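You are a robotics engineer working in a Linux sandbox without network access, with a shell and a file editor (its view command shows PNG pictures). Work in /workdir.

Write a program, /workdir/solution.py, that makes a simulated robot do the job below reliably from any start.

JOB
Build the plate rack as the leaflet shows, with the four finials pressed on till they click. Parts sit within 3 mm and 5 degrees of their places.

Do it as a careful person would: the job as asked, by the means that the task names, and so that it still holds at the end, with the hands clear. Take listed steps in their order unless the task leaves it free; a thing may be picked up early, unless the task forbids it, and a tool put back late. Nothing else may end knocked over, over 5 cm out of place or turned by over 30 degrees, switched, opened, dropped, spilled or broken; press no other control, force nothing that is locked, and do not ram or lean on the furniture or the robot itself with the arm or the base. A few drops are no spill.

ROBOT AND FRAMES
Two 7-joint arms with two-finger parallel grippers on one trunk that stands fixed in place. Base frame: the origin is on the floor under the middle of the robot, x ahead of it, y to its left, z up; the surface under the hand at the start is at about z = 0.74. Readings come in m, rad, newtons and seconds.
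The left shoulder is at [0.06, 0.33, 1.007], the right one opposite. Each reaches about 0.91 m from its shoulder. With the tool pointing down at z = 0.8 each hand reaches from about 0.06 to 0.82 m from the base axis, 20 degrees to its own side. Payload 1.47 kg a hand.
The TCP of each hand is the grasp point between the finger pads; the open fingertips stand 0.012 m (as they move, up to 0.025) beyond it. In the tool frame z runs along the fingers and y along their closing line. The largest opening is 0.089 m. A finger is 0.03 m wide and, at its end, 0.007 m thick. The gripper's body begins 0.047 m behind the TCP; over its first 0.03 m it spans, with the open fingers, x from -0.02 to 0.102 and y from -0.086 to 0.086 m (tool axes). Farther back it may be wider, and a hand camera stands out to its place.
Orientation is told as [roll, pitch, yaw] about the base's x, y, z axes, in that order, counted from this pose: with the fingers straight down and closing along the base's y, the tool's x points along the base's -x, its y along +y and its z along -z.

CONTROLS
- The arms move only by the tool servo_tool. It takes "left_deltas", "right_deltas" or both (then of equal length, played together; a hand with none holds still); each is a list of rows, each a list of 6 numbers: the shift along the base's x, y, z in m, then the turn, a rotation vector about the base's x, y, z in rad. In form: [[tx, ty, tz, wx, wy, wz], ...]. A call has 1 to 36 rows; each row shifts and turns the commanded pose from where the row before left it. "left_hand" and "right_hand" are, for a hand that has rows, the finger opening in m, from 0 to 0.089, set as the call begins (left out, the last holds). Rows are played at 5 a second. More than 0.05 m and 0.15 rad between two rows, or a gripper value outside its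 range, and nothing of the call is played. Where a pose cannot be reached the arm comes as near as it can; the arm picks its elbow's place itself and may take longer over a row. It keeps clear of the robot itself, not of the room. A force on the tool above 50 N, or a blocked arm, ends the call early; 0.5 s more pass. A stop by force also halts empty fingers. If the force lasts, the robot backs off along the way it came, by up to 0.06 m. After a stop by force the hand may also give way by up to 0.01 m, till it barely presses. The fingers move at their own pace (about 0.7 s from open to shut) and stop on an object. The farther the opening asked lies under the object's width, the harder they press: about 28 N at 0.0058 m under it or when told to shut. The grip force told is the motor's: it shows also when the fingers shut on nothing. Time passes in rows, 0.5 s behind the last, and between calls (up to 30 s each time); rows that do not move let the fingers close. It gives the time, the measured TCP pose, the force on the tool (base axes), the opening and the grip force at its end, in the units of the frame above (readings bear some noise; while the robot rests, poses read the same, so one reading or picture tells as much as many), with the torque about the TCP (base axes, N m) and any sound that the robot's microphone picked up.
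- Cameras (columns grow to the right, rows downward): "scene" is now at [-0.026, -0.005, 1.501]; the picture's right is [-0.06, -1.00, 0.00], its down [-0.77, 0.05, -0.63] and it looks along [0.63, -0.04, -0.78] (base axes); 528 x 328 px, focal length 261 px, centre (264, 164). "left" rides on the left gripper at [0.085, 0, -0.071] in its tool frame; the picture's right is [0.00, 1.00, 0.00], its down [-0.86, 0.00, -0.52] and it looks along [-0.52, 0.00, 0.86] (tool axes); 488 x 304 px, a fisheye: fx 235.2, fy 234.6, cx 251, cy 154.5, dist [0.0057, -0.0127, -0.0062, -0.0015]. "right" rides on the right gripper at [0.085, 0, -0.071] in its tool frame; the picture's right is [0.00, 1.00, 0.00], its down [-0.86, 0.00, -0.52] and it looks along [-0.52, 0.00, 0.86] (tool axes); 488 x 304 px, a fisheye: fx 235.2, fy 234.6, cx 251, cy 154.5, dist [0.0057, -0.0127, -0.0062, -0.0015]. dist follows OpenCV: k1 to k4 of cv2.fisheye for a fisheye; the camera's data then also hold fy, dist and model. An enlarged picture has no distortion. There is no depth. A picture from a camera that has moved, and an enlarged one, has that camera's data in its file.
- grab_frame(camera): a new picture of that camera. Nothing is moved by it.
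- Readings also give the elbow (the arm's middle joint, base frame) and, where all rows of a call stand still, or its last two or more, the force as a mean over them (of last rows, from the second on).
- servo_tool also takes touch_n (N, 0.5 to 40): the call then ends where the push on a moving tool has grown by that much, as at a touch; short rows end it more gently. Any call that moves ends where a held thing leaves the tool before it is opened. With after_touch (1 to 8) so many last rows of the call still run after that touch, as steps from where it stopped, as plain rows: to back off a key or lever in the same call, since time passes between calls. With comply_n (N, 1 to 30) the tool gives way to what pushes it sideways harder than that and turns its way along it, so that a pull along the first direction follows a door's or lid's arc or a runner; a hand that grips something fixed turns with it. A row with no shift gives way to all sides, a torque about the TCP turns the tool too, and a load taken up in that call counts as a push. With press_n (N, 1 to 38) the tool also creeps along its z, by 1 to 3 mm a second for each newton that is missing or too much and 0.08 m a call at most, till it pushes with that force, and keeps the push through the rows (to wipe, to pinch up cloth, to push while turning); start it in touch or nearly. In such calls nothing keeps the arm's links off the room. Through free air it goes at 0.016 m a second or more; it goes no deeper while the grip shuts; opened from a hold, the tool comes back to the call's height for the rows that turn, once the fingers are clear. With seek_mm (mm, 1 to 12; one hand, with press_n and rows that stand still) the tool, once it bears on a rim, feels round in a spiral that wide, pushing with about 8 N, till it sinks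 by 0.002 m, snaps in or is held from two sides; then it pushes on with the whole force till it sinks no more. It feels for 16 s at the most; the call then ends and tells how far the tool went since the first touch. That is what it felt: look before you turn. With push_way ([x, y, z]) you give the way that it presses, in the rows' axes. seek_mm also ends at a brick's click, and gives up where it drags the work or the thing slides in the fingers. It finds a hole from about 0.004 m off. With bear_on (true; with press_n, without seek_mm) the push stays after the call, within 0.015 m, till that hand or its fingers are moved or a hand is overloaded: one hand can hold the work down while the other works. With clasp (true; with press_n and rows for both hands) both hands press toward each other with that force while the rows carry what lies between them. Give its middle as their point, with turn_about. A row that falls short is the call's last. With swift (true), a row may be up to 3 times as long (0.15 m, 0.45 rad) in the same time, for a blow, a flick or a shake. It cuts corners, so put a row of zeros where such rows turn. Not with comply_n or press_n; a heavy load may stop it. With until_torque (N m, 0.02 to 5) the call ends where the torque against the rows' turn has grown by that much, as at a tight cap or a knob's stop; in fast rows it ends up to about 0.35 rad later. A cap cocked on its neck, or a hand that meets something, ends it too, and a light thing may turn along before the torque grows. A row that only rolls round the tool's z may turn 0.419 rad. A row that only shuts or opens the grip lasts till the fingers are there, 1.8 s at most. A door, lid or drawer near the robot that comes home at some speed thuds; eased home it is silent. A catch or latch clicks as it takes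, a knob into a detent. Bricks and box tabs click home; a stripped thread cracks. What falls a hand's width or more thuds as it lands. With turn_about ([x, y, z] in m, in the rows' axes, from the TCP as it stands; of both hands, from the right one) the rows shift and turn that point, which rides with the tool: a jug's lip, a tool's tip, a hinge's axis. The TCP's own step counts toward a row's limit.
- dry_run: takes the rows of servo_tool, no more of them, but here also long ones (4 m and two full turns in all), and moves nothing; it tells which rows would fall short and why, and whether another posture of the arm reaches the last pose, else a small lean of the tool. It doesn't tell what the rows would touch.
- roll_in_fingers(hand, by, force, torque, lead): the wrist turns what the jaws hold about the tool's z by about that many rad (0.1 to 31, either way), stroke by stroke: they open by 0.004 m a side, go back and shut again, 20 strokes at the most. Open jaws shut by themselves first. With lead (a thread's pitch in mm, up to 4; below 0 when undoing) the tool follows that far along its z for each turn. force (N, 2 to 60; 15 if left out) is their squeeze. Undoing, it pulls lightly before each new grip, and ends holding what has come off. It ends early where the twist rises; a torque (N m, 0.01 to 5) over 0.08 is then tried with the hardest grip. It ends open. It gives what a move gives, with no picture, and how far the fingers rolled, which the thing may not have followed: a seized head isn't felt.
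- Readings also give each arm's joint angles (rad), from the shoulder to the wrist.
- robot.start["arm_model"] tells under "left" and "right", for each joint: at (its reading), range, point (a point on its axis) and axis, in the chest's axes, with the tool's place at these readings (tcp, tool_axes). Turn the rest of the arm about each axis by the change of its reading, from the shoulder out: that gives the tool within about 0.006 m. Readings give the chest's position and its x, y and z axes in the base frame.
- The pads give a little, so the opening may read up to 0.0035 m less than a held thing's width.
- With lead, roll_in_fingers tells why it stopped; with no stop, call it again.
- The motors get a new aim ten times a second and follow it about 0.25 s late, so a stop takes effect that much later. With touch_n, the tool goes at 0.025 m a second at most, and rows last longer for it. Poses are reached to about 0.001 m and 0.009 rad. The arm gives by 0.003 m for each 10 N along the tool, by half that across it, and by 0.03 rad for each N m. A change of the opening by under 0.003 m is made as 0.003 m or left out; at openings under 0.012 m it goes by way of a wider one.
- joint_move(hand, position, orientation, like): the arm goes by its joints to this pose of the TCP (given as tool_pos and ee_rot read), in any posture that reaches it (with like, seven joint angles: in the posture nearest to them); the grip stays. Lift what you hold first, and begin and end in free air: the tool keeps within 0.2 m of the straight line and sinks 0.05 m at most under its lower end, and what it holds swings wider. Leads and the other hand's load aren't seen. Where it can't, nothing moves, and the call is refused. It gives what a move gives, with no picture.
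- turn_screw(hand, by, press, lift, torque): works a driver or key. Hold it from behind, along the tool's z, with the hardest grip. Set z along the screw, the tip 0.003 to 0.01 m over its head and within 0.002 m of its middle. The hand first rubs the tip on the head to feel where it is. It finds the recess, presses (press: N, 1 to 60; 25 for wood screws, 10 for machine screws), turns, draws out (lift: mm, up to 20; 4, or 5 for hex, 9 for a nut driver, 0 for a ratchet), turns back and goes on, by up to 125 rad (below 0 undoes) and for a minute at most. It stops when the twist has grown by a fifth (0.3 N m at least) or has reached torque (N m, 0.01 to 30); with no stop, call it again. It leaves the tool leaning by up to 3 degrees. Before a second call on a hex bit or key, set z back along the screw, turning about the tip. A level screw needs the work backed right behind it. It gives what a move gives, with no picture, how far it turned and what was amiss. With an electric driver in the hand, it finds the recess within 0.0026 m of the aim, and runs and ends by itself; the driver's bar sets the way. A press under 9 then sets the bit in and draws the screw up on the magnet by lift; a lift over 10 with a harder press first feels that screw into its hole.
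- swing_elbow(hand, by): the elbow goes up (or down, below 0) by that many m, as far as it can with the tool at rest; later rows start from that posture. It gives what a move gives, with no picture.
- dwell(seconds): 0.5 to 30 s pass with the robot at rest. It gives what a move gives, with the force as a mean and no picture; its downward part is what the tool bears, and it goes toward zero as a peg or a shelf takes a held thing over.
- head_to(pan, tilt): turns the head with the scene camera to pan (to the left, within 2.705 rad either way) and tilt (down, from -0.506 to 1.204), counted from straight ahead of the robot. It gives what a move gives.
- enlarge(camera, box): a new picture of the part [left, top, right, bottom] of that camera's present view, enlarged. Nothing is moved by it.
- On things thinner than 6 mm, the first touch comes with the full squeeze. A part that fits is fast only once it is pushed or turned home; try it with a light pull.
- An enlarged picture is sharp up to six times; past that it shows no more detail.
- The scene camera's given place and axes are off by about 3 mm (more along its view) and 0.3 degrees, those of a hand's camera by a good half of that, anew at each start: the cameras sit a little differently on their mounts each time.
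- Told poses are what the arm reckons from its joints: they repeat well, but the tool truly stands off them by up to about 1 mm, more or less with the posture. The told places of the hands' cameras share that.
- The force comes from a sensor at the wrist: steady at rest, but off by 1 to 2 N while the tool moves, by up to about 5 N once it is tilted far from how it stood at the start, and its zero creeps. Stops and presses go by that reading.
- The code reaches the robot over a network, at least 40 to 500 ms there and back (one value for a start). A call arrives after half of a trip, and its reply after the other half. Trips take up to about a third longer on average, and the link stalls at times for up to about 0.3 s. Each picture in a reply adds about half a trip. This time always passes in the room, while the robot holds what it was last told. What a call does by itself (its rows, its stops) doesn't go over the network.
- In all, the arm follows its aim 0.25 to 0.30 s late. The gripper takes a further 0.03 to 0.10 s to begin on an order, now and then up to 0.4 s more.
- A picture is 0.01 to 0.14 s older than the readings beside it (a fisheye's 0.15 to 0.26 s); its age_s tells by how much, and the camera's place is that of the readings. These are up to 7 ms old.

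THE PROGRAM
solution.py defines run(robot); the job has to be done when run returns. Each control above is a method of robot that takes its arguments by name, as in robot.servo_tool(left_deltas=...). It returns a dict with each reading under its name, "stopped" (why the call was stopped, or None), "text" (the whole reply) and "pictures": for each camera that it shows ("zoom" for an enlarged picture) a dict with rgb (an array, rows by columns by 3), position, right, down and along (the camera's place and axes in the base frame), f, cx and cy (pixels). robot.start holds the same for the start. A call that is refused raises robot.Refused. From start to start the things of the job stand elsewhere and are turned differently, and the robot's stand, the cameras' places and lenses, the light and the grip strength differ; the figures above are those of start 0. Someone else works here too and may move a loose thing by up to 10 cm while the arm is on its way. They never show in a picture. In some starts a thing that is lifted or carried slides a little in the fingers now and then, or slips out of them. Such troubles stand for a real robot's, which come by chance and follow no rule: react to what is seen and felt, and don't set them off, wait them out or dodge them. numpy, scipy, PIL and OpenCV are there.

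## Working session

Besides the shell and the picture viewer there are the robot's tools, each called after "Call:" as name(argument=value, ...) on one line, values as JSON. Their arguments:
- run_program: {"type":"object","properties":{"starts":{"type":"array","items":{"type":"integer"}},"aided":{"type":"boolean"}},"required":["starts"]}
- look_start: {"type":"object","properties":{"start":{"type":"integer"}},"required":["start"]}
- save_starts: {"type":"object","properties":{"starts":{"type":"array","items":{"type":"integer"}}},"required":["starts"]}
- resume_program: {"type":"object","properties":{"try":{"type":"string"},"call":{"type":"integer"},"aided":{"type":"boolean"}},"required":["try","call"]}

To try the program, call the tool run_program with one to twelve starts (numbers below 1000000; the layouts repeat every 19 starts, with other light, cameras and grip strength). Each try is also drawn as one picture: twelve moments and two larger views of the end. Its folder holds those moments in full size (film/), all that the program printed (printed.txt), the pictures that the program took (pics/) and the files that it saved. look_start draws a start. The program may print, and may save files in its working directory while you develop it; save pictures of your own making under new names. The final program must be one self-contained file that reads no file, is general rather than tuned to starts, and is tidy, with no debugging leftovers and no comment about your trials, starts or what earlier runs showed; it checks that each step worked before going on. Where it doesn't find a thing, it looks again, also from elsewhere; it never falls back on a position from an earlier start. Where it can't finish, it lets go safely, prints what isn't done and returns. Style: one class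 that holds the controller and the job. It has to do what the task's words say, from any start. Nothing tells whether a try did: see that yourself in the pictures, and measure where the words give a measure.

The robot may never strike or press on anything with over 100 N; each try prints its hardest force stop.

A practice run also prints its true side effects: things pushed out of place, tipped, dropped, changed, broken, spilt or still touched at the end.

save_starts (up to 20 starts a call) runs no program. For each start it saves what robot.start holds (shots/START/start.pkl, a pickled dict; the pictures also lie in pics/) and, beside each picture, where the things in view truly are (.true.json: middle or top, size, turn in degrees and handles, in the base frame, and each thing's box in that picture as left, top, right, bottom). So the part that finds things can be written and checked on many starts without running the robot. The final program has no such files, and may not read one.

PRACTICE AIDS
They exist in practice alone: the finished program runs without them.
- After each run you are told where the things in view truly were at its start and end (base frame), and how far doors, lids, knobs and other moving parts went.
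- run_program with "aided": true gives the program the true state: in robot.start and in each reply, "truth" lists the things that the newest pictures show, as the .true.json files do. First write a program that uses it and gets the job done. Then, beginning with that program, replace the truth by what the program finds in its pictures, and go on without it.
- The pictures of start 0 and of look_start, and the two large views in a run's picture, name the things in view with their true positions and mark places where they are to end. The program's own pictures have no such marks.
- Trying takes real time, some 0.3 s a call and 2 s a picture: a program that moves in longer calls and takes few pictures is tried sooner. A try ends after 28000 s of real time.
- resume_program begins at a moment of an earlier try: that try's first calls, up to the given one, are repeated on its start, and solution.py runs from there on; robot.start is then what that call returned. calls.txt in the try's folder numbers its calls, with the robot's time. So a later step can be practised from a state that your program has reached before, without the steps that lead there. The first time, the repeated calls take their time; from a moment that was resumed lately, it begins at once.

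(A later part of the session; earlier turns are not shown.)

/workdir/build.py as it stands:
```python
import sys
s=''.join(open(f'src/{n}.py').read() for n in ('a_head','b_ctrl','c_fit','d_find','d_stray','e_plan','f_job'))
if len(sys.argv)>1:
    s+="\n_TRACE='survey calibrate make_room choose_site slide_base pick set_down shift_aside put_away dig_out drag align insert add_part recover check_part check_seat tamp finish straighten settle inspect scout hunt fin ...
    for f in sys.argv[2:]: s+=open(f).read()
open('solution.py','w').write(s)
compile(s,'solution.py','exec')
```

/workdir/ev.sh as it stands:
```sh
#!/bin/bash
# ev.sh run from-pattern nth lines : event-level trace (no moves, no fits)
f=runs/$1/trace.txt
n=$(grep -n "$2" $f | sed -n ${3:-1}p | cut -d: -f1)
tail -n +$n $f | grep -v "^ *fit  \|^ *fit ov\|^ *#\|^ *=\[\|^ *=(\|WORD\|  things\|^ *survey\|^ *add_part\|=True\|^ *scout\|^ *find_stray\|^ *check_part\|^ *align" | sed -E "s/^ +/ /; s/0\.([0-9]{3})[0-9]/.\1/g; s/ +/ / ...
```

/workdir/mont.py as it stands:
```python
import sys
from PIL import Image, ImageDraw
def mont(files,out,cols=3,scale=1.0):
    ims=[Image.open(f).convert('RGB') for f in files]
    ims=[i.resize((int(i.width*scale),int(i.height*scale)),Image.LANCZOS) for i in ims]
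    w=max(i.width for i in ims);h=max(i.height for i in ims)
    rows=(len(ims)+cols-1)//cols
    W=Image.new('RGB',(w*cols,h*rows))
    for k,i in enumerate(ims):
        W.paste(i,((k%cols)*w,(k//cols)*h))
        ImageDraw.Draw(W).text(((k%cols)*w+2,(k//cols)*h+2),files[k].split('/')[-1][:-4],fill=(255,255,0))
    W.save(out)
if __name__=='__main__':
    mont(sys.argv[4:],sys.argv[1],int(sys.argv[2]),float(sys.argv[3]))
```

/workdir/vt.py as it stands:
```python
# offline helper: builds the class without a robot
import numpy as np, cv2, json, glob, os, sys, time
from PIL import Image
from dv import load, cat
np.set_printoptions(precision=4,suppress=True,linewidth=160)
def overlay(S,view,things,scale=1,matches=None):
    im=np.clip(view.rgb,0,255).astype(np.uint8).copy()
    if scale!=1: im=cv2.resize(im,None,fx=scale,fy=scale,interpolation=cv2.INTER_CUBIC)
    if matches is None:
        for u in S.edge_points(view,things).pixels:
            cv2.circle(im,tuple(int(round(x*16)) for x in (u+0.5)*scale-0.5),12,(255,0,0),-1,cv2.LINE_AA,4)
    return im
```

```bash
cd /workdir; grep -n "PRINT\|INJECT" runs/022_start65/trace.txt | cut -c1-140; ./ev.sh 022_start65 "INJECT rail" 1 45
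```

```text
171:    INJECT post@[0.5768 -0.0581 0.7917 y87.8 l0.4]
174:PRINT Trouble: INJ post.
317:    INJECT rail@[0.5899 -0.0281 0.9076 y61.7 l0.3]
319:PRINT Trouble: INJ rail.
374:    INJECT rail@[0.5195 -0.0184 0.9112 y77.5 l0.1]
378:PRINT Trouble: INJ rail.
433:PRINT Trouble: the fingers met something on their way to a rail.
458:PRINT Trouble: the fingers met something on their way to a rail.
482:PRINT Trouble: the fingers met something on their way to a rail.
483:PRINT GAVE UP rail the same step failed again and again
485:PRINT The rack is built.
486:PRINT real 552 cpu 82 MB 370
 INJECT rail@[.589 -.028 .907 y61.7 l0.3]
PRINT Trouble: INJ rail.
recover
 hunt rail
 =rail@[.519 -.018 .740 y-102.3 l0.2]
 =rail@[.519 -.017 .740 y-102.3 l0.2]
 settle rail@[.519 -.017 .740 y-102.3 l0.2]
 pick rail@[.519 -.017 .740 y-102.3 l0.2] [.584 .030 .847 y84.1 l0.0] plan(right c=0.37 o=0.034 w=0.028 )
 T rail [ 0.52 -0.018 0.748] y78 t180 [0.74, 0.756]
 T rail [ 0.52 -0.019 0.783] y78 t180 [0.775, 0.791]
 insert (.000,.050,.107)
 T rail [ 0.519 -0.018 0.919] y78 t180 [0.91, 0.927]
 INJECT rail@[.519 -.018 .911 y77.5 l0.1]
 SOUND heard: thud
PRINT Trouble: INJ rail.
recover
 hunt rail
 =rail@[.529 -.009 .740 y85.1 l0.4]
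 =rail@[.529 -.009 .740 y85.1 l0.1]
 settle rail@[.529 -.009 .740 y85.1 l0.1]
 pick rail@[.529 -.009 .740 y85.1 l0.1] [.584 .030 .847 y84.1 l0.0] plan(left c=1.43 o=0.034 w=0.028 )
PRINT Trouble: the fingers met something on their way to a rail.
recover
 pick rail@[.529 -.009 .739 y85.1 l0.3] [.584 .030 .847 y84.1 l0.0] plan(right c=1.51 o=0.034 w=0.028 )
PRINT Trouble: the fingers met something on their way to a rail.
recover
 pick rail@[.529 -.009 .740 y85.0 l0.3] [.584 .030 .847 y84.1 l0.0] plan(right c=1.68 o=0.034 w=0.028 )
PRINT Trouble: the fingers met something on their way to a rail.
PRINT GAVE UP rail the same step failed again and again
GAVEUP
PRINT The rack is built.
PRINT real 552 cpu 82 MB 370
```

```bash
cd /workdir; sed -n 374,433p runs/022_start65/trace.txt | sed -E "s/^ +/ /; s/0\.([0-9]{4})/.\1/g; s/ +/ /g" | cut -c1-170 | grep -v "fit  \|=True" | tail -36; ls runs/022_start65 | head -5; ls runs/022_start65/*.pkl
```

```text
 #208 l n21 [.2493 .5600 1.0510 h29.0 t-0.2] F[-0.6 0.1 0. ] o.0888 j[-0.3, -0.7, -0.4, 2.3, -0.3] 
 #209 r n20 [.5899 .0293 1.0248 h34.0 t5.4] F[ 0.5 0.5 -0.7] o.0888 j[0.1, 0.7, 0.9, 1.2, -0.5] 
 =(ns,ns,ns)
 find_stray (ns,ns,ns) rail [ .5195 -.0184 .7603] .2500 .5500 t=412
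 fit ov043 rail q0.67 n574 d[ -2.3 2.2 -2.3 -434.9 8.3 7.2]
 fit ov044 rail q1.00 n568 d[ -2.3 -1.8 -3.6 -529. 0.2 10.8]
 fit ov045 rail q0.69 n499 d[ -2.6 3. 4.5 148.8 10.7 1.3]
 fit ov046 rail q1.00 n567 d[ -2.3 -1.8 3.6 435.5 4.7 -9.6]
 =rail@[.5291 -.0093 .7406 y85.1 l0.4]
 scout [ .5292 -.0093 .7486] .1700 t=412
 #211 r n20 [.2479 -.5603 1.0496 h-28.8 t-0.2] F[ 0.5 0.4 -0.8] o.0888 j[-1.0, -0.6, 0.1, 2.4, 0.0] 
 #213 l n21 [.5992 -.0599 1.0128 h-35.5 t5.7] F[-0.2 0.6 0.1] o.0888 j[0.5, 0.6, 0.3, 1.0, -0.2] 
 #215 l n21 [.2487 .5598 1.0503 h28.9 t0.0] F[-1. 0.3 -0.2] o.0888 j[-0.3, -0.7, -0.4, 2.3, -0.3] 
 #216 r n20 [.5995 .0395 1.0146 h34.0 t5.5] F[ 0. 0.5 -0.4] o.0888 j[0.1, 0.7, 0.9, 1.1, -0.6] 
 #217 r n3 [.6005 .0385 1.0134 h34.5 t5.5] F[ 0.3 0.5 -0.3] o.0888 j[0.1, 0.7, 0.9, 1.1, -0.6] 
 =(ns,ns,ns)
 find_stray (ns,ns,ns) rail [ .5292 -.0093 .7486] .1700 .6500 t=436
 fit ov047 rail q1.00 n562 d[ 0.9 -0.7 -3. 724.7 0.4 9.6]
 fit ov048 rail q0.67 n493 d[ -0.4 -5.9 -6.1 103.7 -7.3 4.6]
 fit ov049 rail q1.00 n562 d[ 0.9 -2.2 -2.1 126.6 3.1 8.9]
 fit ov050 rail q0.58 n572 d[ 0.8 1. 1.1 -214.7 7.5 4.8]
 fit ov051 rail q1.00 n563 d[ 25.7 2.6 -0.6 366.1 -10.2 0. ]
 fit ov052 rail q0.65 n560 d[ 25.6 -4. 1.1 156.8 -7.3 -5.7]
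 fit ov053 rail q1.00 n563 d[ 25.7 1.9 -1.9 -232.1 -9.8 3.1]
 fit ov054 rail q0.36 n558 d[ 9.5 -1.2 -3.6 -87.5 -2.7 8.9]
 =rail@[.5294 -.0092 .7402 y85.1 l0.1]
 settle rail@[.5294 -.0092 .7402 y85.1 l0.1] t=436
 pick rail@[.5294 -.0092 .7407 y85.1 l0.1] [.5841 .0301 .8473 y84.1 l0.0] plan(left c=1.43 o=0.034 w=0.028 take=[.0900 .0000 .0282 h180.0 t0.0]) t=436
 #219 r n20 [.2493 -.5613 1.0486 h-28.2 t0.0] F[ 0.6 0.6 -0.2] o.0888 j[-1.0, -0.6, 0.1, 2.4, 0.0] 
 #220 l n20 [.5369 .0806 .8198 h-94.7 t-0.5] F[-0.7 0.7 -0.3] o.0341 j[0.5, 0.4, -0.0, 1.9, 0.0] 
 check_part left rail@[.5294 -.0092 .7407 y85.1 l0.1] t=452
 fit ov055 rail q1.00 n308 d[-0.2 -0.1 -0.9 -5.3 -1. 1.1]
 #223 l n1 [.5362 .0804 .8103 h-94.7 t-0.4] F[-0.8 0.7 -0.1] o.0341 j[0.5, 0.4, -0.1, 1.9, 0.0] 
 WORD stopped in row 9 (left hand): the force on the tool changed by as much as was asked; the commanded pose now lies on the row's line, as far along as th
 #224 l n11 T3.5 [.5371 .0803 .7785 h-94.6 t-0.4] F[-0.1 0.5 0.3] o.0341 j[0.5, 0.5, -0.1, 2.0, 0.0] STOP 9 (lefttouch 
PRINT Trouble: the fingers met something on their way to a rail.
calls.txt
film
film.png
ov001.jpg
ov002.jpg
runs/022_start65/st035.pkl
runs/022_start65/st051.pkl
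runs/022_start65/st066.pkl
runs/022_start65/st074.pkl
runs/022_start65/st084.pkl
runs/022_start65/st118.pkl
runs/022_start65/st135.pkl
runs/022_start65/st153.pkl
runs/022_start65/st162.pkl
runs/022_start65/st172.pkl
runs/022_start65/st194.pkl
runs/022_start65/st204.pkl
runs/022_start65/st224.pkl
runs/022_start65/st233.pkl
runs/022_start65/st239.pkl
runs/022_start65/st248.pkl
```

```bash
cd /workdir; sed -n 433,483p runs/022_start65/trace.txt | sed -E "s/^ +/ /; s/0\.([0-9]{4})/.\1/g; s/ +/ /g" | cut -c1-190 | grep -v "fit  \|=True\|WORD" | tail -40; ls runs/022_start65/film; python3 mont.py m.png 2 1 runs/022_start65/ov055.jpg runs/022_start65/ov057.jpg
```

```text
 fit strip q0.92 n206 d[-0.1 0. 0. -0. -0. 0.1]
 fit finial q0.73 n30 d[ 0.3 -0. -0. 0. 0. 0. ]
 fit finial q0.80 n31 d[ 0.2 -0.4 -0. 0. -0. 0. ]
 fit finial q0.83 n30 d[ 0.2 0.1 -0. 0. -0. 0. ]
 fit finial q0.68 n30 d[-0.4 -0.3 -0. 0. -0. 0. ]
 fit rail q1.00 n366 d[-0.2 -0.1 0. -0. -0. -0.9]
 things base@[.6339 .0250 .7403 y84.1 l0.0] holder@[.5551 .3005 .7403 y-90.0 l0.0] strip@[.6141 -.3362 .7494 y3.0 l0.4] strip@[.6183 -.4005 .7496 y174.9 l0.6] finial@[.4386 .0933 .7403 y0.0 
add_part rail t=466
 pick rail@[.5292 -.0094 .7397 y85.1 l0.3] [.5841 .0301 .8473 y84.1 l0.0] plan(right c=1.51 o=0.034 w=0.028 take=[.0750 -.0000 .0282 h0.0 t0.0]) t=466
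 #234 r n21 [.5344 .0642 .8182 h85.8 t0.0] F[ 0.8 0.4 -0.2] o.0336 j[0.1, 0.8, 0.8, 1.5, -0.6] 
 #235 r n3 [.5352 .0649 .8200 h84.8 t0.5] F[ 0.5 0.2 -0.4] o.0336 j[0.1, 0.8, 0.8, 1.5, -0.6] 
 check_part right rail@[.5292 -.0094 .7397 y85.1 l0.3] t=479
 fit ov056 rail q1.00 n340 d[-0.3 -0.5 1. -1. 2.4 -1.3]
 #238 r n2 [.5355 .0650 .8091 h84.7 t0.5] F[ 0.7 0.4 -0.3] o.0336 j[0.1, 0.8, 0.8, 1.5, -0.6] 
 #239 r n11 T3.5 [.5366 .0654 .7784 h84.7 t0.5] F[0.2 0.1 0.8] o.0336 j[0.1, 0.9, 0.7, 1.5, -0.7] STOP 9 (righttouch 
PRINT Trouble: the fingers met something on their way to a rail.
recover t=483
 #240 r n26 [.5359 .0645 1.0108 h84.8 t0.1] F[ 0.4 0.6 -0.3] o.0336 j[0.2, 0.7, 0.8, 1.2, -0.5] 
 survey t=489
 #241 r n20 [.2495 -.5600 1.0507 h-28.4 t0.4] F[0.5 0.8 0. ] o.0336 j[-1.0, -0.6, 0.1, 2.4, 0.0] 
 fit base q0.89 n1180 d[-0. -0. 0. -0. 0. 0.2]
 fit holder q0.87 n1337 d[-0. 0. 0. 0. -0. -0.]
 fit batten q0.93 n342 d[ 0. -0.1 0. -0. -0. 0.1]
 fit strip q0.93 n209 d[ 0. -0. 0. -0. -0. -0.]
 fit strip q0.92 n206 d[ 0.1 -0.1 0. -0. -0. -0.2]
 fit finial q0.76 n30 d[-0.1 0.1 -0. 0. -0. 0. ]
 fit finial q0.80 n31 d[ 0. 0.1 -0. 0. -0. 0. ]
 fit finial q0.80 n30 d[ 0.1 0. -0. 0. -0. 0. ]
 fit finial q0.66 n30 d[ 0.3 0.6 -0. -0. -0. -0. ]
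 fit rail q1.00 n366 d[-0.6 0.3 0. -0. 0. -0.5]
 things base@[.6339 .0249 .7403 y84.1 l0.0] holder@[.5551 .3005 .7403 y-90.0 l0.0] strip@[.6141 -.3362 .7494 y3.0 l0.4] strip@[.6185 -.4005 .7496 y174.9 l0.6] finial@[.4385 .0935 .7403 y0.0 
add_part rail t=494
 pick rail@[.5291 -.0095 .7408 y85.0 l0.3] [.5842 .0301 .8473 y84.1 l0.0] plan(right c=1.68 o=0.034 w=0.028 take=[.0688 .0000 .0304 h0.0 t14.3]) t=494
 #249 r n21 [.5347 .0594 .8223 h84.9 t14.5] F[0.7 0.6 0. ] o.0336 j[0.0, 0.7, 0.7, 1.8, -0.4] 
 check_part right rail@[.5291 -.0095 .7408 y85.0 l0.3] t=504
 fit ov057 rail q0.99 n291 d[-0.7 -0.5 0.1 -0.7 0.1 0.6]
 #252 r n1 [.5349 .0589 .8127 h84.9 t14.5] F[ 0.5 0.6 -0.4] o.0336 j[0.0, 0.7, 0.7, 1.8, -0.4] 
 #253 r n11 T3.5 [.5361 .0589 .7784 h84.9 t14.5] F[1. 0.5 1.1] o.0336 j[0.1, 0.8, 0.6, 1.8, -0.4] STOP 11 (righttouch 
PRINT Trouble: the fingers met something on their way to a rail.
PRINT GAVE UP rail the same step failed again and again
00_0s.png
01_31s.png
02_60s.png
03_90s.png
04_116s.png
05_152s.png
06_196s.png
07_242s.png
08_306s.png
09_361s.png
10_447s.png
11_509s.png
```

View /workdir/m.png

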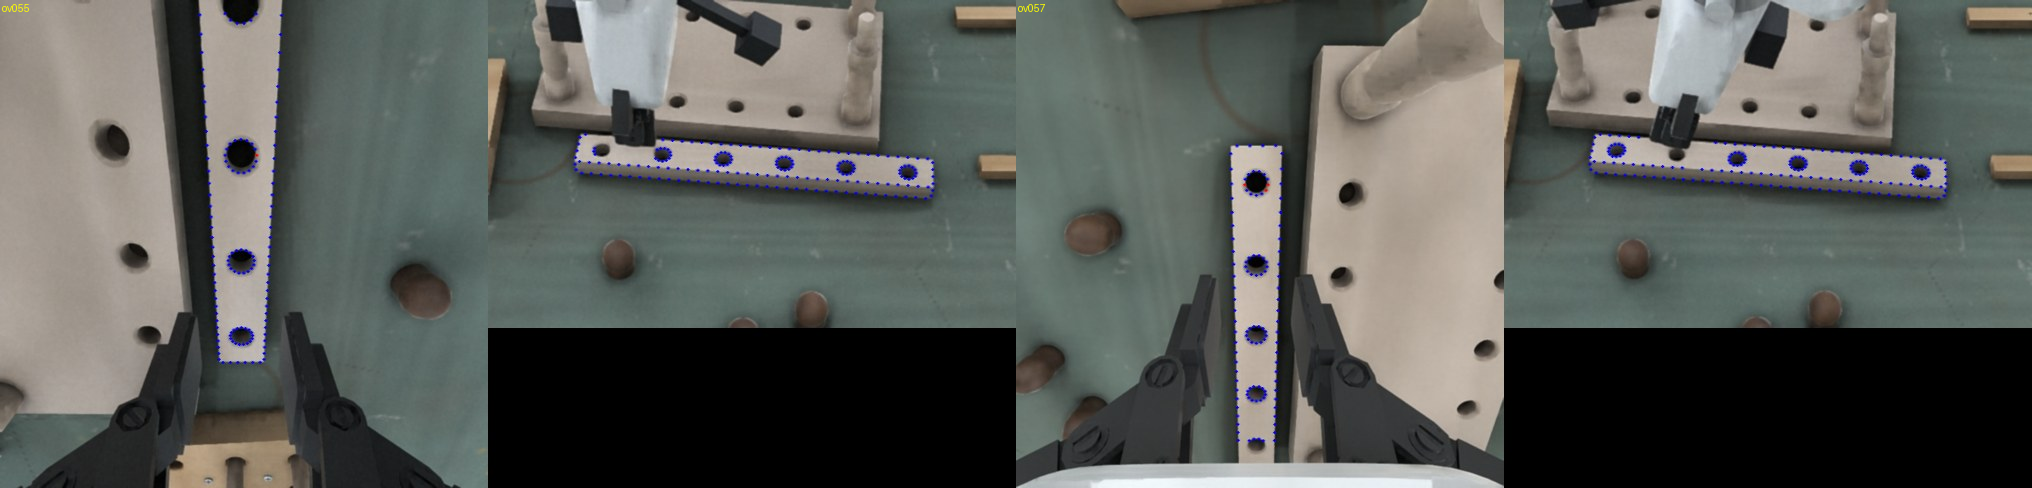

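```bash
cd /workdir; ./ev.sh 022_start69 "INJECT dowel" 2 60 120
```

```text
 INJECT dowel@[.605 .320 .886 y144.0 l0.1]
 T dowel [0.595 0.368 0.765] y52 t107 [0.74, 0.79]
 SOUND heard: thud
PRINT Trouble: INJ dowel.
recover
 T dowel [0.696 0.407 0.747] y-155 t90 [0.739, 0.754]
 T dowel [0.764 0.438 0.746] y-155 t90 [0.737, 0.755]
 hunt dowel
 =dowel@[.788 .386 .745 y-155.6 l90.1]
 =dowel@[.788 .386 .746 y-155.6 l90.1]
 settle dowel@[.788 .386 .746 y-155.6 l90.1]
 pick dowel@[.740 .491 .746 y-155.6 l89.9] [.504 .019 .747 y110.3 l0.0] plan(left c=2.19 o=0.033 w=0.013 )
 T dowel [0.764 0.439 0.782] y-155 t90 [0.773, 0.791]
 insert (.075,.050,.008)
 T dowel [0.504 0.12 0.935] y48 t0 [0.877, 0.992]
 T dowel [0.504 0.021 0.935] y48 t0 [0.877, 0.993]
 T dowel [0.505 0.019 0.933] y48 t0 [0.876, 0.991]
 T dowel [0.505 0.021 0.928] y48 t0 [0.871, 0.986]
 T dowel [0.505 0.02 0.917] y48 t0 [0.859, 0.975]
 T dowel [0.506 0.02 0.914] y47 t1 [0.857, 0.972]
 tamp dowel@[.504 .020 .858 y110.0 l0.0] .022
 T post [ 0.598 -0.24 0.758] y-166 t100 [0.729, 0.786]
 T dowel [0.508 0.02 0.965] y22 t31 [0.911, 1.019]
 T dowel [0.456 0.016 0.855] y-131 t34 [0.803, 0.908]
 T dowel [ 0.444 -0.029 0.837] y-147 t34 [0.785, 0.889]
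 T dowel [ 0.433 -0.075 0.819] y-146 t34 [0.767, 0.871]
 T rail [ 0.467 -0.028 0.888] y76 t34 [0.823, 0.953]
 T dowel [0.508 0.02 0.931] y23 t31 [0.877, 0.984]
 T dowel [0.453 0.012 0.823] y-129 t33 [0.771, 0.875]
 T dowel [ 0.443 -0.034 0.807] y-146 t33 [0.755, 0.86]
 T dowel [ 0.432 -0.078 0.793] y-146 t36 [0.742, 0.844]
 T rail [ 0.467 -0.03 0.857] y77 t33 [0.798, 0.916]
 T post [0.485 0.07 0.815] y-120 t3 [0.748, 0.881]
 T dowel [0.506 0.02 0.928] y23 t32 [0.874, 0.982]
 T dowel [ 0.44 -0.034 0.805] y-146 t34 [0.753, 0.857]
 T dowel [ 0.429 -0.077 0.79 ] y-145 t37 [0.74, 0.841]
 T rail [ 0.465 -0.03 0.854] y77 t34 [0.795, 0.914]
 T post [0.482 0.072 0.815] y-120 t7 [0.748, 0.882]
 T dowel [0.506 0.02 0.924] y23 t32 [0.87, 0.977]
 T dowel [0.449 0.011 0.818] y-129 t34 [0.766, 0.869]
 T dowel [ 0.438 -0.036 0.803] y-146 t34 [0.751, 0.855]
 T dowel [ 0.427 -0.08 0.789] y-145 t37 [0.738, 0.84]
 T rail [ 0.464 -0.031 0.851] y77 t34 [0.794, 0.908]
 T post [0.478 0.074 0.815] y-120 t11 [0.748, 0.882]
 T dowel [0.505 0.02 0.916] y26 t38 [0.865, 0.967]
 T dowel [0.439 0.013 0.816] y-127 t40 [0.767, 0.864]
 T dowel [ 0.428 -0.033 0.8 ] y-143 t40 [0.751, 0.85]
 T dowel [ 0.417 -0.076 0.786] y-142 t42 [0.738, 0.834]
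 T rail [ 0.458 -0.029 0.846] y77 t40 [0.786, 0.906]
 T post [0.474 0.076 0.815] y-122 t15 [0.748, 0.882]
 T dowel [0.503 0.021 0.906] y30 t47 [0.86, 0.952]
 T dowel [0.425 0.021 0.814] y-126 t48 [0.771, 0.858]
 T dowel [ 0.412 -0.024 0.796] y-140 t48 [0.752, 0.841]
 T dowel [ 0.4 -0.067 0.78 ] y-140 t51 [0.738, 0.823]
 T rail [ 0.448 -0.024 0.839] y74 t48 [0.772, 0.905]
 T post [0.472 0.077 0.815] y-123 t18 [0.748, 0.882]
 T dowel [0.501 0.023 0.895] y33 t54 [0.854, 0.936]
 T dowel [0.414 0.029 0.813] y-126 t55 [0.775, 0.851]
 T dowel [ 0.4 -0.014 0.793] y-138 t56 [0.753, 0.832]
 T dowel [ 0.385 -0.055 0.775] y-138 t58 [0.738, 0.812]
```

```bash
cd /workdir; ./ev.sh 022_start64 "INJECT dowel" 1 90 120
```

```text
 INJECT dowel@[.553 .035 .902 y94.1 l0.2]
 T dowel [0.554 0.035 0.917] y-142 t1 [0.859, 0.974]
PRINT Trouble: INJ dowel.
recover
 hunt dowel
 =dowel@[.554 .033 .975 h-104.0 t-0.9]
 =dowel@[.554 .033 .975 h129.5 t1.2]
 settle dowel@[.554 .033 .975 h129.5 t1.2]
 finish dowel@[.552 .035 .860 y93.8 l0.0]
 tamp dowel@[.553 .035 .859 y93.8 l1.0] .022
 T dowel [0.555 0.035 0.916] y-142 t3 [0.858, 0.973]
 T dowel [0.554 0.035 0.912] y-142 t2 [0.854, 0.97]
 T dowel [0.555 0.035 0.904] y-142 t2 [0.846, 0.961]
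 T dowel [0.555 0.035 0.892] y-142 t2 [0.834, 0.949]
 T dowel [0.554 0.036 0.88 ] y-142 t2 [0.822, 0.938]
 T dowel [0.554 0.036 0.869] y-142 t3 [0.811, 0.927]
 T dowel [0.554 0.036 0.856] y-142 t4 [0.798, 0.914]
 T dowel [0.554 0.037 0.844] y-142 t4 [0.786, 0.902]
 T dowel [0.554 0.037 0.833] y-141 t3 [0.775, 0.89]
 T dowel [0.554 0.037 0.827] y-142 t3 [0.769, 0.885]
 tamp dowel@[.553 .035 .769 y93.9 l0.0]
 T dowel [0.554 0.036 0.824] y-142 t1 [0.766, 0.882]
 T dowel [0.554 0.036 0.819] y-142 t1 [0.762, 0.877]
 T post [0.544 0.185 0.814] y-123 t1 [0.748, 0.88]
 T dowel [0.555 0.035 0.815] y-142 t1 [0.757, 0.872]
 T dowel [0.554 0.035 0.809] y-142 t0 [0.751, 0.867]
 T dowel [0.554 0.035 0.805] y-142 t1 [0.748, 0.863]
 pick dowel@[.555 .422 .746 y-90.0 l0.0] [.549 .084 .748 y93.9 l0.0] plan(left c=0.00 o=0.033 w=0.013 )
 T dowel [0.555 0.424 0.839] y-90 t0 [0.781, 0.897]
 insert (.025,.050,.008)
 T dowel [0.505 0.111 0.934] y-127 t1 [0.877, 0.992]
 T dowel [0.55 0.085 0.934] y-127 t0 [0.877, 0.992]
 T dowel [0.55 0.086 0.929] y-127 t0 [0.871, 0.986]
 T dowel [0.551 0.085 0.917] y-127 t0 [0.859, 0.975]
 T dowel [0.551 0.085 0.913] y-127 t0 [0.856, 0.971]
 T dowel [0.551 0.085 0.909] y-127 t1 [0.851, 0.967]
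 T dowel [0.551 0.085 0.906] y-127 t0 [0.849, 0.964]
 tamp dowel@[.550 .084 .859 y94.1 l0.0] .022
 T dowel [0.551 0.085 0.903] y-127 t0 [0.845, 0.96]
 T dowel [0.551 0.085 0.897] y-127 t0 [0.839, 0.955]
 T dowel [0.551 0.085 0.886] y-127 t0 [0.829, 0.944]
 T dowel [0.551 0.085 0.874] y-127 t0 [0.817, 0.932]
 T dowel [0.551 0.085 0.862] y-127 t0 [0.804, 0.919]
 T dowel [0.551 0.085 0.85 ] y-127 t0 [0.792, 0.908]
 T dowel [0.551 0.085 0.838] y-127 t0 [0.78, 0.895]
 T dowel [0.551 0.085 0.828] y-127 t1 [0.77, 0.886]
 T post [ 0.562 -0.064 0.814] y-138 t0 [0.748, 0.88]
 tamp dowel@[.550 .084 .770 y94.1 l0.0]
 T dowel [0.551 0.085 0.824] y-127 t1 [0.767, 0.882]
 T dowel [0.551 0.085 0.82 ] y-127 t1 [0.763, 0.878]
 T dowel [0.551 0.085 0.816] y-127 t0 [0.758, 0.874]
 T dowel [0.55 0.086 0.81 ] y-127 t0 [0.753, 0.868]
 T dowel [0.55 0.085 0.805] y-127 t0 [0.748, 0.863]
 check_seat dowel@[.550 .084 .747 y94.1 l0.0]
 pick dowel@[.555 .468 .746 y-90.0 l0.0] [.546 .134 .748 y94.1 l0.0] plan(left c=0.00 o=0.033 w=0.013 )
 T dowel [0.554 0.469 0.839] y-90 t0 [0.782, 0.897]
 insert (.075,.050,.008)
 T dowel [0.505 0.16 0.934] y-128 t0 [0.876, 0.991]
 T dowel [0.547 0.135 0.934] y-128 t0 [0.876, 0.992]
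 T dowel [0.547 0.135 0.929] y-128 t0 [0.872, 0.987]
 T dowel [0.547 0.135 0.917] y-128 t0 [0.859, 0.975]
 T dowel [0.547 0.135 0.913] y-127 t0 [0.855, 0.971]
 T dowel [0.547 0.135 0.91 ] y-127 t0 [0.853, 0.968]
 T dowel [0.547 0.135 0.907] y-127 t0 [0.849, 0.964]
 tamp dowel@[.547 .134 .859 y94.1 l0.0] .022
 T dowel [0.547 0.135 0.904] y-127 t0 [0.847, 0.962]
 T dowel [0.547 0.135 0.9 ] y-127 t1 [0.842, 0.957]
 T dowel [0.547 0.135 0.891] y-127 t0 [0.834, 0.949]
 T dowel [0.547 0.135 0.879] y-127 t1 [0.821, 0.937]
 T dowel [0.547 0.135 0.866] y-127 t0 [0.809, 0.924]
 T dowel [0.547 0.135 0.855] y-127 t1 [0.797, 0.912]
 T dowel [0.547 0.135 0.843] y-127 t1 [0.785, 0.9]
 T dowel [0.547 0.135 0.831] y-127 t1 [0.773, 0.888]
 T dowel [0.547 0.135 0.828] y-127 t1 [0.77, 0.886]
 tamp dowel@[.547 .134 .770 y94.1 l0.0]
 T dowel [0.547 0.135 0.825] y-127 t1 [0.768, 0.883]
 T dowel [0.547 0.135 0.821] y-128 t1 [0.764, 0.879]
 T dowel [0.546 0.135 0.816] y-127 t0 [0.759, 0.874]
 T dowel [0.546 0.135 0.812] y-127 t0 [0.754, 0.869]
 T dowel [0.546 0.135 0.806] y-128 t0 [0.748, 0.863]
 check_seat dowel@[.547 .134 .747 y94.1 l0.0]
 pick strip@[.615 -.245 .748 y1.7 l0.6] [.651 .066 .863 y94.0 l0.0] plan(right c=0.53 o=0.048 w=0.028 )
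 T strip [ 0.612 -0.243 0.79 ] y2 t0 [0.785, 0.795]
 insert (.000,-.050,.123)
 T strip [ 0.643 -0.042 0.908] y58 t2 [0.898, 0.917]
 INJECT strip@[.642 -.043 .906 y58.1 l0.1]
 T strip [ 0.587 -0.004 0.766] y97 t180 [0.762, 0.77]
PRINT Trouble: INJ strip.
recover
 hunt strip
```

```bash
cd /workdir; ./ev.sh 022_start64 "INJECT strip" 1 75 125 | awk '!/^ T dowel/ || c++%6==0'
```

```text
 INJECT strip@[.642 -.043 .906 y58.1 l0.1]
 T strip [ 0.587 -0.004 0.766] y97 t180 [0.762, 0.77]
PRINT Trouble: INJ strip.
recover
 hunt strip
 =strip@[.586 -.004 .763 y-82.7 l0.1]
 =strip@[.586 -.004 .763 y97.4 l0.9]
 settle strip@[.586 -.004 .763 y97.4 l0.9]
 pick strip@[.586 -.004 .763 y97.4 l0.9] [.651 .065 .863 y93.9 l0.0] plan(right c=1.43 o=0.048 w=0.028 )
PRINT Trouble: there is no free way for the right hand.
recover
 shift_aside strip@[.587 -.004 .763 y97.4 l0.9]
 pick strip@[.587 -.004 .763 y97.4 l0.9] [.272 .000 .740 y90.0 l0.0] plan(right c=2.82 o=0.048 w=0.028 )
 T strip [ 0.587 -0.003 0.801] y97 t180 [0.797, 0.806]
 set_down [.272 .000 .740 y90.0 l0.0]
PRINT Trouble: there is no free way for the right hand.
recover
 T post [0.535 0.184 0.815] y-119 t8 [0.748, 0.883]
 T post [ 0.553 -0.065 0.815] y-141 t8 [0.748, 0.883]
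 T dowel [0.54 0.134 0.818] y-127 t11 [0.759, 0.876]
 T rail [0.536 0.058 0.867] y-86 t11 [0.856, 0.877]
 T strip [ 0.587 -0.003 0.987] y97 t180 [0.982, 0.991]
 T strip [ 0.179 -0.362 0.69 ] y-91 t101 [0.547, 0.833]
 SOUND heard: thud
PRINT Trouble: a strip slipped out of the fingers.
recover
 T strip [ 0.324 -0.313 0.004] y-104 t0 [0.0, 0.008]
 SOUND heard: thud
 hunt strip
 =strip@[.525 .009 .750 h93.8 t0.3]
 =False
 pick strip@[.613 -.295 .747 y0.6 l0.9] [.650 .065 .863 y93.8 l0.0] plan(right c=0.62 o=0.048 w=0.028 )
 insert (.000,-.050,.123)
 INJECT strip@[.609 -.292 .907 y0.4 l0.1]
 SOUND heard: thud
PRINT Trouble: INJ strip.
PRINT GAVE UP strip the same step failed again and again
GAVEUP
recover
PRINT Trouble: a strip is nowhere to be seen.
recover
 hunt strip
 =strip@[.603 -.318 .752 y-166.1 l20.4]
 =strip@[.603 -.318 .752 y-166.1 l20.1]
 settle strip@[.603 -.318 .752 y-166.1 l20.1]
 shift_aside strip@[.603 -.318 .752 y-166.1 l20.1]
 pick strip@[.603 -.318 .752 y-166.1 l20.1] [.600 -.390 .740 y0.0 l0.0] plan(right c=0.00 o=0.048 w=0.028 )
 set_down [.600 -.390 .740 y0.0 l0.0]
 pick strip@[.602 -.391 .740 y-0.6 l1.0] [.650 .065 .863 y93.9 l0.0] plan(right c=0.26 o=0.048 w=0.028 )
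 insert (.000,-.050,.123)
 check_seat strip@[.650 .065 .863 y93.7 l0.0]
 pick finial@[.373 -.056 .740 y0.0 l0.0] [.559 -.065 .871 y93.8 l0.0] plan(right c=0.00 o=0.045 w=0.025 )
 insert (-.125,.050,.131)
 T dowel [0.545 0.036 0.818] y-141 t9 [0.76, 0.877]
 T rail [0.536 0.059 0.868] y-86 t9 [0.854, 0.882]
 T dowel [0.537 0.086 0.825] y-127 t8 [0.767, 0.883]
 T rail [0.535 0.055 0.871] y-86 t8 [0.845, 0.898]
 T post [0.538 0.184 0.815] y-120 t4 [0.748, 0.882]
 T post [ 0.555 -0.065 0.815] y-142 t6 [0.748, 0.882]
 T rail [0.541 0.059 0.871] y-86 t5 [0.851, 0.891]
```

```bash
cd /workdir; for r in 63 64; do n=$(grep -n "no free way" runs/022_start$r/trace.txt | head -1 | cut -d: -f1); sed -n $((n-12)),$((n+3))p runs/022_start$r/trace.txt | sed -E "s/^ +/ /; s/0\.([0-9]{4})/.\1/g; s/ +/ /g" | cut -c1-170; echo; done; cat mock2.py | head -70
```

```text
 =True
 pick rail@[.6017 -.0473 .7632 y135.1 l0.5] [.6454 .0844 .8476 y91.6 l0.0] plan(right c=0.66 o=0.048 w=0.028 take=[.0812 .0000 .0304 h180.0 t14.3]) t=582
 #251 r n15 [.5433 .0103 .8430 h-45.0 t14.4] F[-0.1 0. -0.1] o.0485 j[1.1, 0.6, -0.5, 1.7, 0.0] 
 check_part right rail@[.6017 -.0473 .7632 y135.1 l0.5] t=591
 fit ov052 rail q0.94 n179 d[ 0.4 -0.8 0.2 -9.9 4.5 1.5]
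 #254 r n2 [.5438 .0109 .8326 h-45.0 t14.4] F[-0.2 0.1 -0.2] o.0485 j[1.1, 0.6, -0.5, 1.7, 0.0] 
 #255 r n11 T3.5 [.5434 .0110 .7923 h-45.0 t14.4] F[-0.3 -0.1 -0.1] o.0485 j[1.1, 0.7, -0.5, 1.7, 0.0] 
 #256 r n1 [.5434 .0112 .7927 h-45.0 t14.4] F[-0.3 -0.2 0. ] o0.028 j[1.1, 0.7, -0.5, 1.7, 0.0] 
 TRUTH rail [ 0.602 -0.048 0.806] y135 t0 [0.797, 0.814]
 #257 r n5 [.5433 .0112 .8279 h-45.0 t14.5] F[-0.2 0. -0.7] o0.028 j[1.1, 0.6, -0.5, 1.7, 0.0] 
 insert (.0000,-.0500,.1070) t=600
 align t=600
PRINT Trouble: there is no free way for the right hand.
recover t=600
 TRUTH rail [ 0.602 -0.047 0.988] y135 t0 [0.98, 0.996]
 #258 r n18 [.5433 .0113 1.0103 h-45.0 t14.5] F[ 0. 0.1 -0.9] o0.028 j[1.1, 0.4, -0.5, 1.4, -0.0] 

 pick rail@[.5199 .0573 .7606 y-111.7 l15.0] [.3329 .2100 .7404 y90.0 l0.0] plan(right c=0.44 o=0.034 w=0.028 take=[.0600 .0000 .0282 h180.0 t-0.0]) t=291
 #148 l n19 [.2492 .5598 1.0491 h28.5 t0.3] F[0.4 0.6 0.5] o.0888 j[-0.4, -0.7, -0.4, 2.4, -0.2] 
 #149 r n21 [.4945 -.0004 .8288 h68.4 t6.7] F[ 0.1 -0.1 0.3] o0.034 j[-0.2, 0.6, 0.9, 2.0, -0.6] 
 check_part right rail@[.5199 .0573 .7606 y-111.7 l15.0] t=305
 fit ov049 rail q0.98 n333 d[-0.6 -0.3 0.1 8.3 0.6 0.8]
 #152 r n1 [.4947 .0003 .8190 h68.4 t6.7] F[0.4 0.1 0.2] o0.034 j[-0.2, 0.6, 0.9, 2.0, -0.6] 
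 #153 r n11 T3.5 [.4943 .0006 .7784 h68.5 t6.7] F[0.2 0.1 0.3] o0.034 j[-0.1, 0.7, 0.8, 2.0, -0.7] 
 TRUTH rail [0.517 0.058 0.769] y68 t171 [0.74, 0.799]
 #154 r n1 [.4944 .0008 .7790 h68.4 t6.7] F[ 0.5 -0.3 1.8] o.0288 j[-0.1, 0.7, 0.8, 2.0, -0.7] 
 TRUTH rail [0.517 0.058 0.804] y68 t171 [0.776, 0.832]
 #155 r n5 [.4946 .0000 .8141 h68.4 t6.6] F[ 0.1 -0.1 -0.6] o.0284 j[-0.2, 0.6, 0.9, 2.0, -0.6] 
 set_down [.3329 .2100 .7404 y90.0 l0.0] t=313
PRINT Trouble: there is no free way for the right hand.
recover t=313
 TRUTH rail [0.517 0.059 0.999] y68 t172 [0.971, 1.027]
 #156 r n19 [.4948 .0006 1.0091 h68.4 t6.6] F[ 0.2 0. -0.5] o.0284 j[-0.4, 0.4, 1.2, 1.7, -0.3] 

# mock2.py LAYOUT... : whole job offline with a perfect arm and no pictures (after build.py dev)
import sys,os,pickle,time,glob,json,numpy as np,importlib.util
from types import SimpleNamespace as NS
os.makedirs('/tmp/mock',exist_ok=True)
from vt import load
class R:
    class Refused(Exception): pass
    def __init__(s,st): s.start=st; s.rows=0; s.calls=0
    def servo_tool(s,**k):
        L=s.L; h='left' if 'left_deltas' in k else 'right'; T=s.S.aim[h].copy(); now={}
        assert 1<=len(k[h+'_deltas'])<=36
        s.calls+=1; s.rows+=len(k[h+'_deltas'])
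        for r in k[h+'_deltas']:
            assert np.linalg.norm(r[:3])<=0.0501 and np.linalg.norm(r[3:])<=0.15,r
            T=L.pose(T[:3,3]+r[:3],L.turn(r[3:])@T[:3,:3])
        if h+'_hand' in k: now[h+'_opening']=k[h+'_hand'] or s.S.w
        now.update({h+'_tool_pos':T[:3,3],h+'_ee_rot':L.Rotation.from_matrix(T[:3,:3]@L.TOOL_AT_REST).as_euler('xyz'),'stopped':None,'text':''}); return now
    def joint_move(s,hand,position,orientation,like):
        return {hand+'_tool_pos':position,hand+'_ee_rot':orientation,hand+'_joint angles':like,'stopped':None,'text':''}
for k in sys.argv[1:]:
    os.makedirs(f'/tmp/mock/{k}',exist_ok=True); os.chdir(f'/tmp/mock/{k}')
    spec=importlib.util.spec_from_file_location('sol','/workdir/solution.py'); L=importlib.util.module_from_spec(spec); spec.loader.exec_module(L)
    L._PICKLE=False
    r=R(pickle.load(open(f'/workdir/shots/{k}/start.pkl','rb'))); S=L.RackBuilder(r); r.S=S; r.L=L; S.w=0
    for h in L.SIDE: S.unfold(h)
    f=f'/workdir/data/w2_{k}.pkl'
    if not os.path.exists(f):
        hs=S.hand_screens; S.hand_screens=lambda c:[]
        vs=[S.view_of('scene',load(g)) for g in [f'/workdir/data/s{k}/005_scene.png']+sorted(glob.glob(f'/workdir/data/s{k}/*zoom.png'))]
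        top=S.top_view(vs); top.views=vs[1:]; S.map_table(top); S.find_base(top); S.find_missing(top)
        pickle.dump((S.things,S.bare,S.table_edge,S.table_top),open(f,'wb'))
    S.things,S.bare,S.table_edge,S.table_top=pickle.load(open(f,'rb')); S.base=S.all_of('base')[0]
    S.look=lambda *a:NS(); S.survey=lambda:S.use(None)
    def fit(views,groups,**k):
        for g in groups: g.quality,g.count=1,100
    S.fit=fit; S.hunt=lambda kind:print('HUNT',kind)
    pick=S.pick; plans=[]
    def pk(part,goal,plan,aside=False):
        plans.append(f"{part.kind[0]}{'*' if aside else ''}{plan.hand[0]}{plan.cost:.1f}"); S.w=plan.width; pick(part,goal,plan,aside); S.w=0
    S.pick=pk
    route=S.route; rt=[]
    def ro(*a):
        t=time.process_time()
        try: return route(*a)
        finally: rt.append(time.process_time()-t)
    S.route=ro
    t=time.process_time()
    try:
        S.persist(S.make_room); S.assemble()
    except RuntimeError as e: print('FAIL',e)
    print(k,len(S.things),[len(S.open_slots(k)) for k in L.SLOTS],'cpu %.0f route %.0f max %.1f'%(time.process_time()-t,sum(rt),max(rt)),r.calls,r.rows,' '.join(plans),flush=True)
```

```bash
cd /workdir; r=64; n=$(grep -n "found no way" runs/022_start$r/trace.txt | head -1 | cut -d: -f1); sed -n $((n-14)),$((n+8))p runs/022_start$r/trace.txt | grep -v TRUTH | sed -E "s/^ +/ /; s/0\.([0-9]{4})/.\1/g; s/ +/ /g" | cut -c1-170; grep -c joint_move runs/02[12]*/calls.txt | tr '\n' ' '; grep joint_move runs/022_start64/calls.txt | tail -3 | cut -c1-250; grep -l "found no way" runs/*/printed.txt
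```

```text
 #1312 r n2 [.3718 .0107 .8134 h47.5 t0.1] F[ 0.6 0.7 -0.3] o.0448 j[-0.3, 0.6, 1.2, 2.2, -0.7] 
 #1313 r n11 T3.5 [.3717 .0106 .7731 h47.5 t0.1] F[ 0.4 0.6 -0.3] o.0448 j[-0.2, 0.6, 1.1, 2.2, -0.8] 
 #1314 r n1 [.3719 .0105 .7731 h47.4 t0.1] F[ 0.5 0.4 -0.3] o0.024 j[-0.2, 0.6, 1.0, 2.2, -0.8] 
 #1315 r n5 [.3721 .0104 .8080 h47.4 t0.1] F[ 0.5 0.5 -0.6] o0.024 j[-0.3, 0.5, 1.2, 2.2, -0.7] 
 insert (-.1250,.0500,.1310) t=2313
 align t=2313
 #1316 r n13 [.5587 -.0660 .9266 h28.2 t0.2] F[ 0.7 0.4 -0.3] o0.024 j[-0.4, 0.6, 1.1, 1.7, -0.6] 
 fit ov262 base q0.48 n1165 d[ 0.1 -0. 0. 0. 0. -1.2] | finial q0.92 n88 d[-0.3 -0.2 0.2 0.4 9.3 -0. ]
 fit ov263 base q0.49 n1165 d[ 0. -0. 0. 0. 0. -1.3] | finial q0.92 n88 d[-0.4 -0.2 0.2 0.4 18.7 -0. ]
PRINT Trouble: the finial in the hand and the rack cannot be made out.
recover t=2317
 #1319 r n11 [.5582 -.0656 1.0105 h28.1 t0.2] F[ 0.5 0.6 -0.7] o0.024 j[-0.4, 0.6, 1.2, 1.5, -0.5] 
 survey t=2322
 #1320 r n17 [.2508 -.5612 1.0496 h-28.9 t-0.2] F[ 0.6 0.6 -0.5] o0.024 j[-2.5, 1.2, 2.4, 2.3, -0.8] 
PRINT Trouble: it found no way there; nothing moved.
recover t=2326
 #1322 r n5 [.2510 -.5601 1.0796 h-28.8 t-0.2] F[ 0.6 0.4 -0.6] o0.024 j[-2.5, 1.2, 2.4, 2.2, -0.7] 
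 survey t=2328
 #1323 r n3 [.2501 -.5607 1.0497 h-28.8 t0.1] F[ 0.7 0.3 -0.3] o0.024 j[-2.5, 1.2, 2.4, 2.3, -0.8] 
PRINT Trouble: it found no way there; nothing moved.
recover t=2330
 #1325 r n5 [.2503 -.5601 1.0802 h-28.8 t0.1] F[ 0.5 0.6 -0.5] o0.024 j[-2.5, 1.2, 2.4, 2.2, -0.7] 
 survey t=2332
runs/021_start38/calls.txt:4 runs/021_start39/calls.txt:3 runs/021_start40/calls.txt:3 runs/021_start41/calls.txt:3 runs/021_start42/calls.txt:3 runs/021_start43/calls.txt:4 runs/021_start47/calls.txt:4 runs/021_start49/calls.txt:3 runs/021_start50/calls.txt:3 runs/021_start53/calls.txt:3 runs/021_start54/calls.txt:3 runs/021_start56/calls.txt:3 runs/022_start57/calls.txt:4 runs/022_start59/calls.txt:4 runs/022_start60/calls.txt:6 runs/022_start63/calls.txt:4 runs/022_start64/calls.txt:5 runs/022_start65/calls.txt:5 runs/022_start69/calls.txt:6 runs/022_start70/calls.txt:4 runs/022_start72/calls.txt:6 runs/022_start75/calls.txt:4 20 49.5 s joint_move
251 489.9 s joint_move
1100 1827.3 s joint_move
runs/022_start64/printed.txt
```

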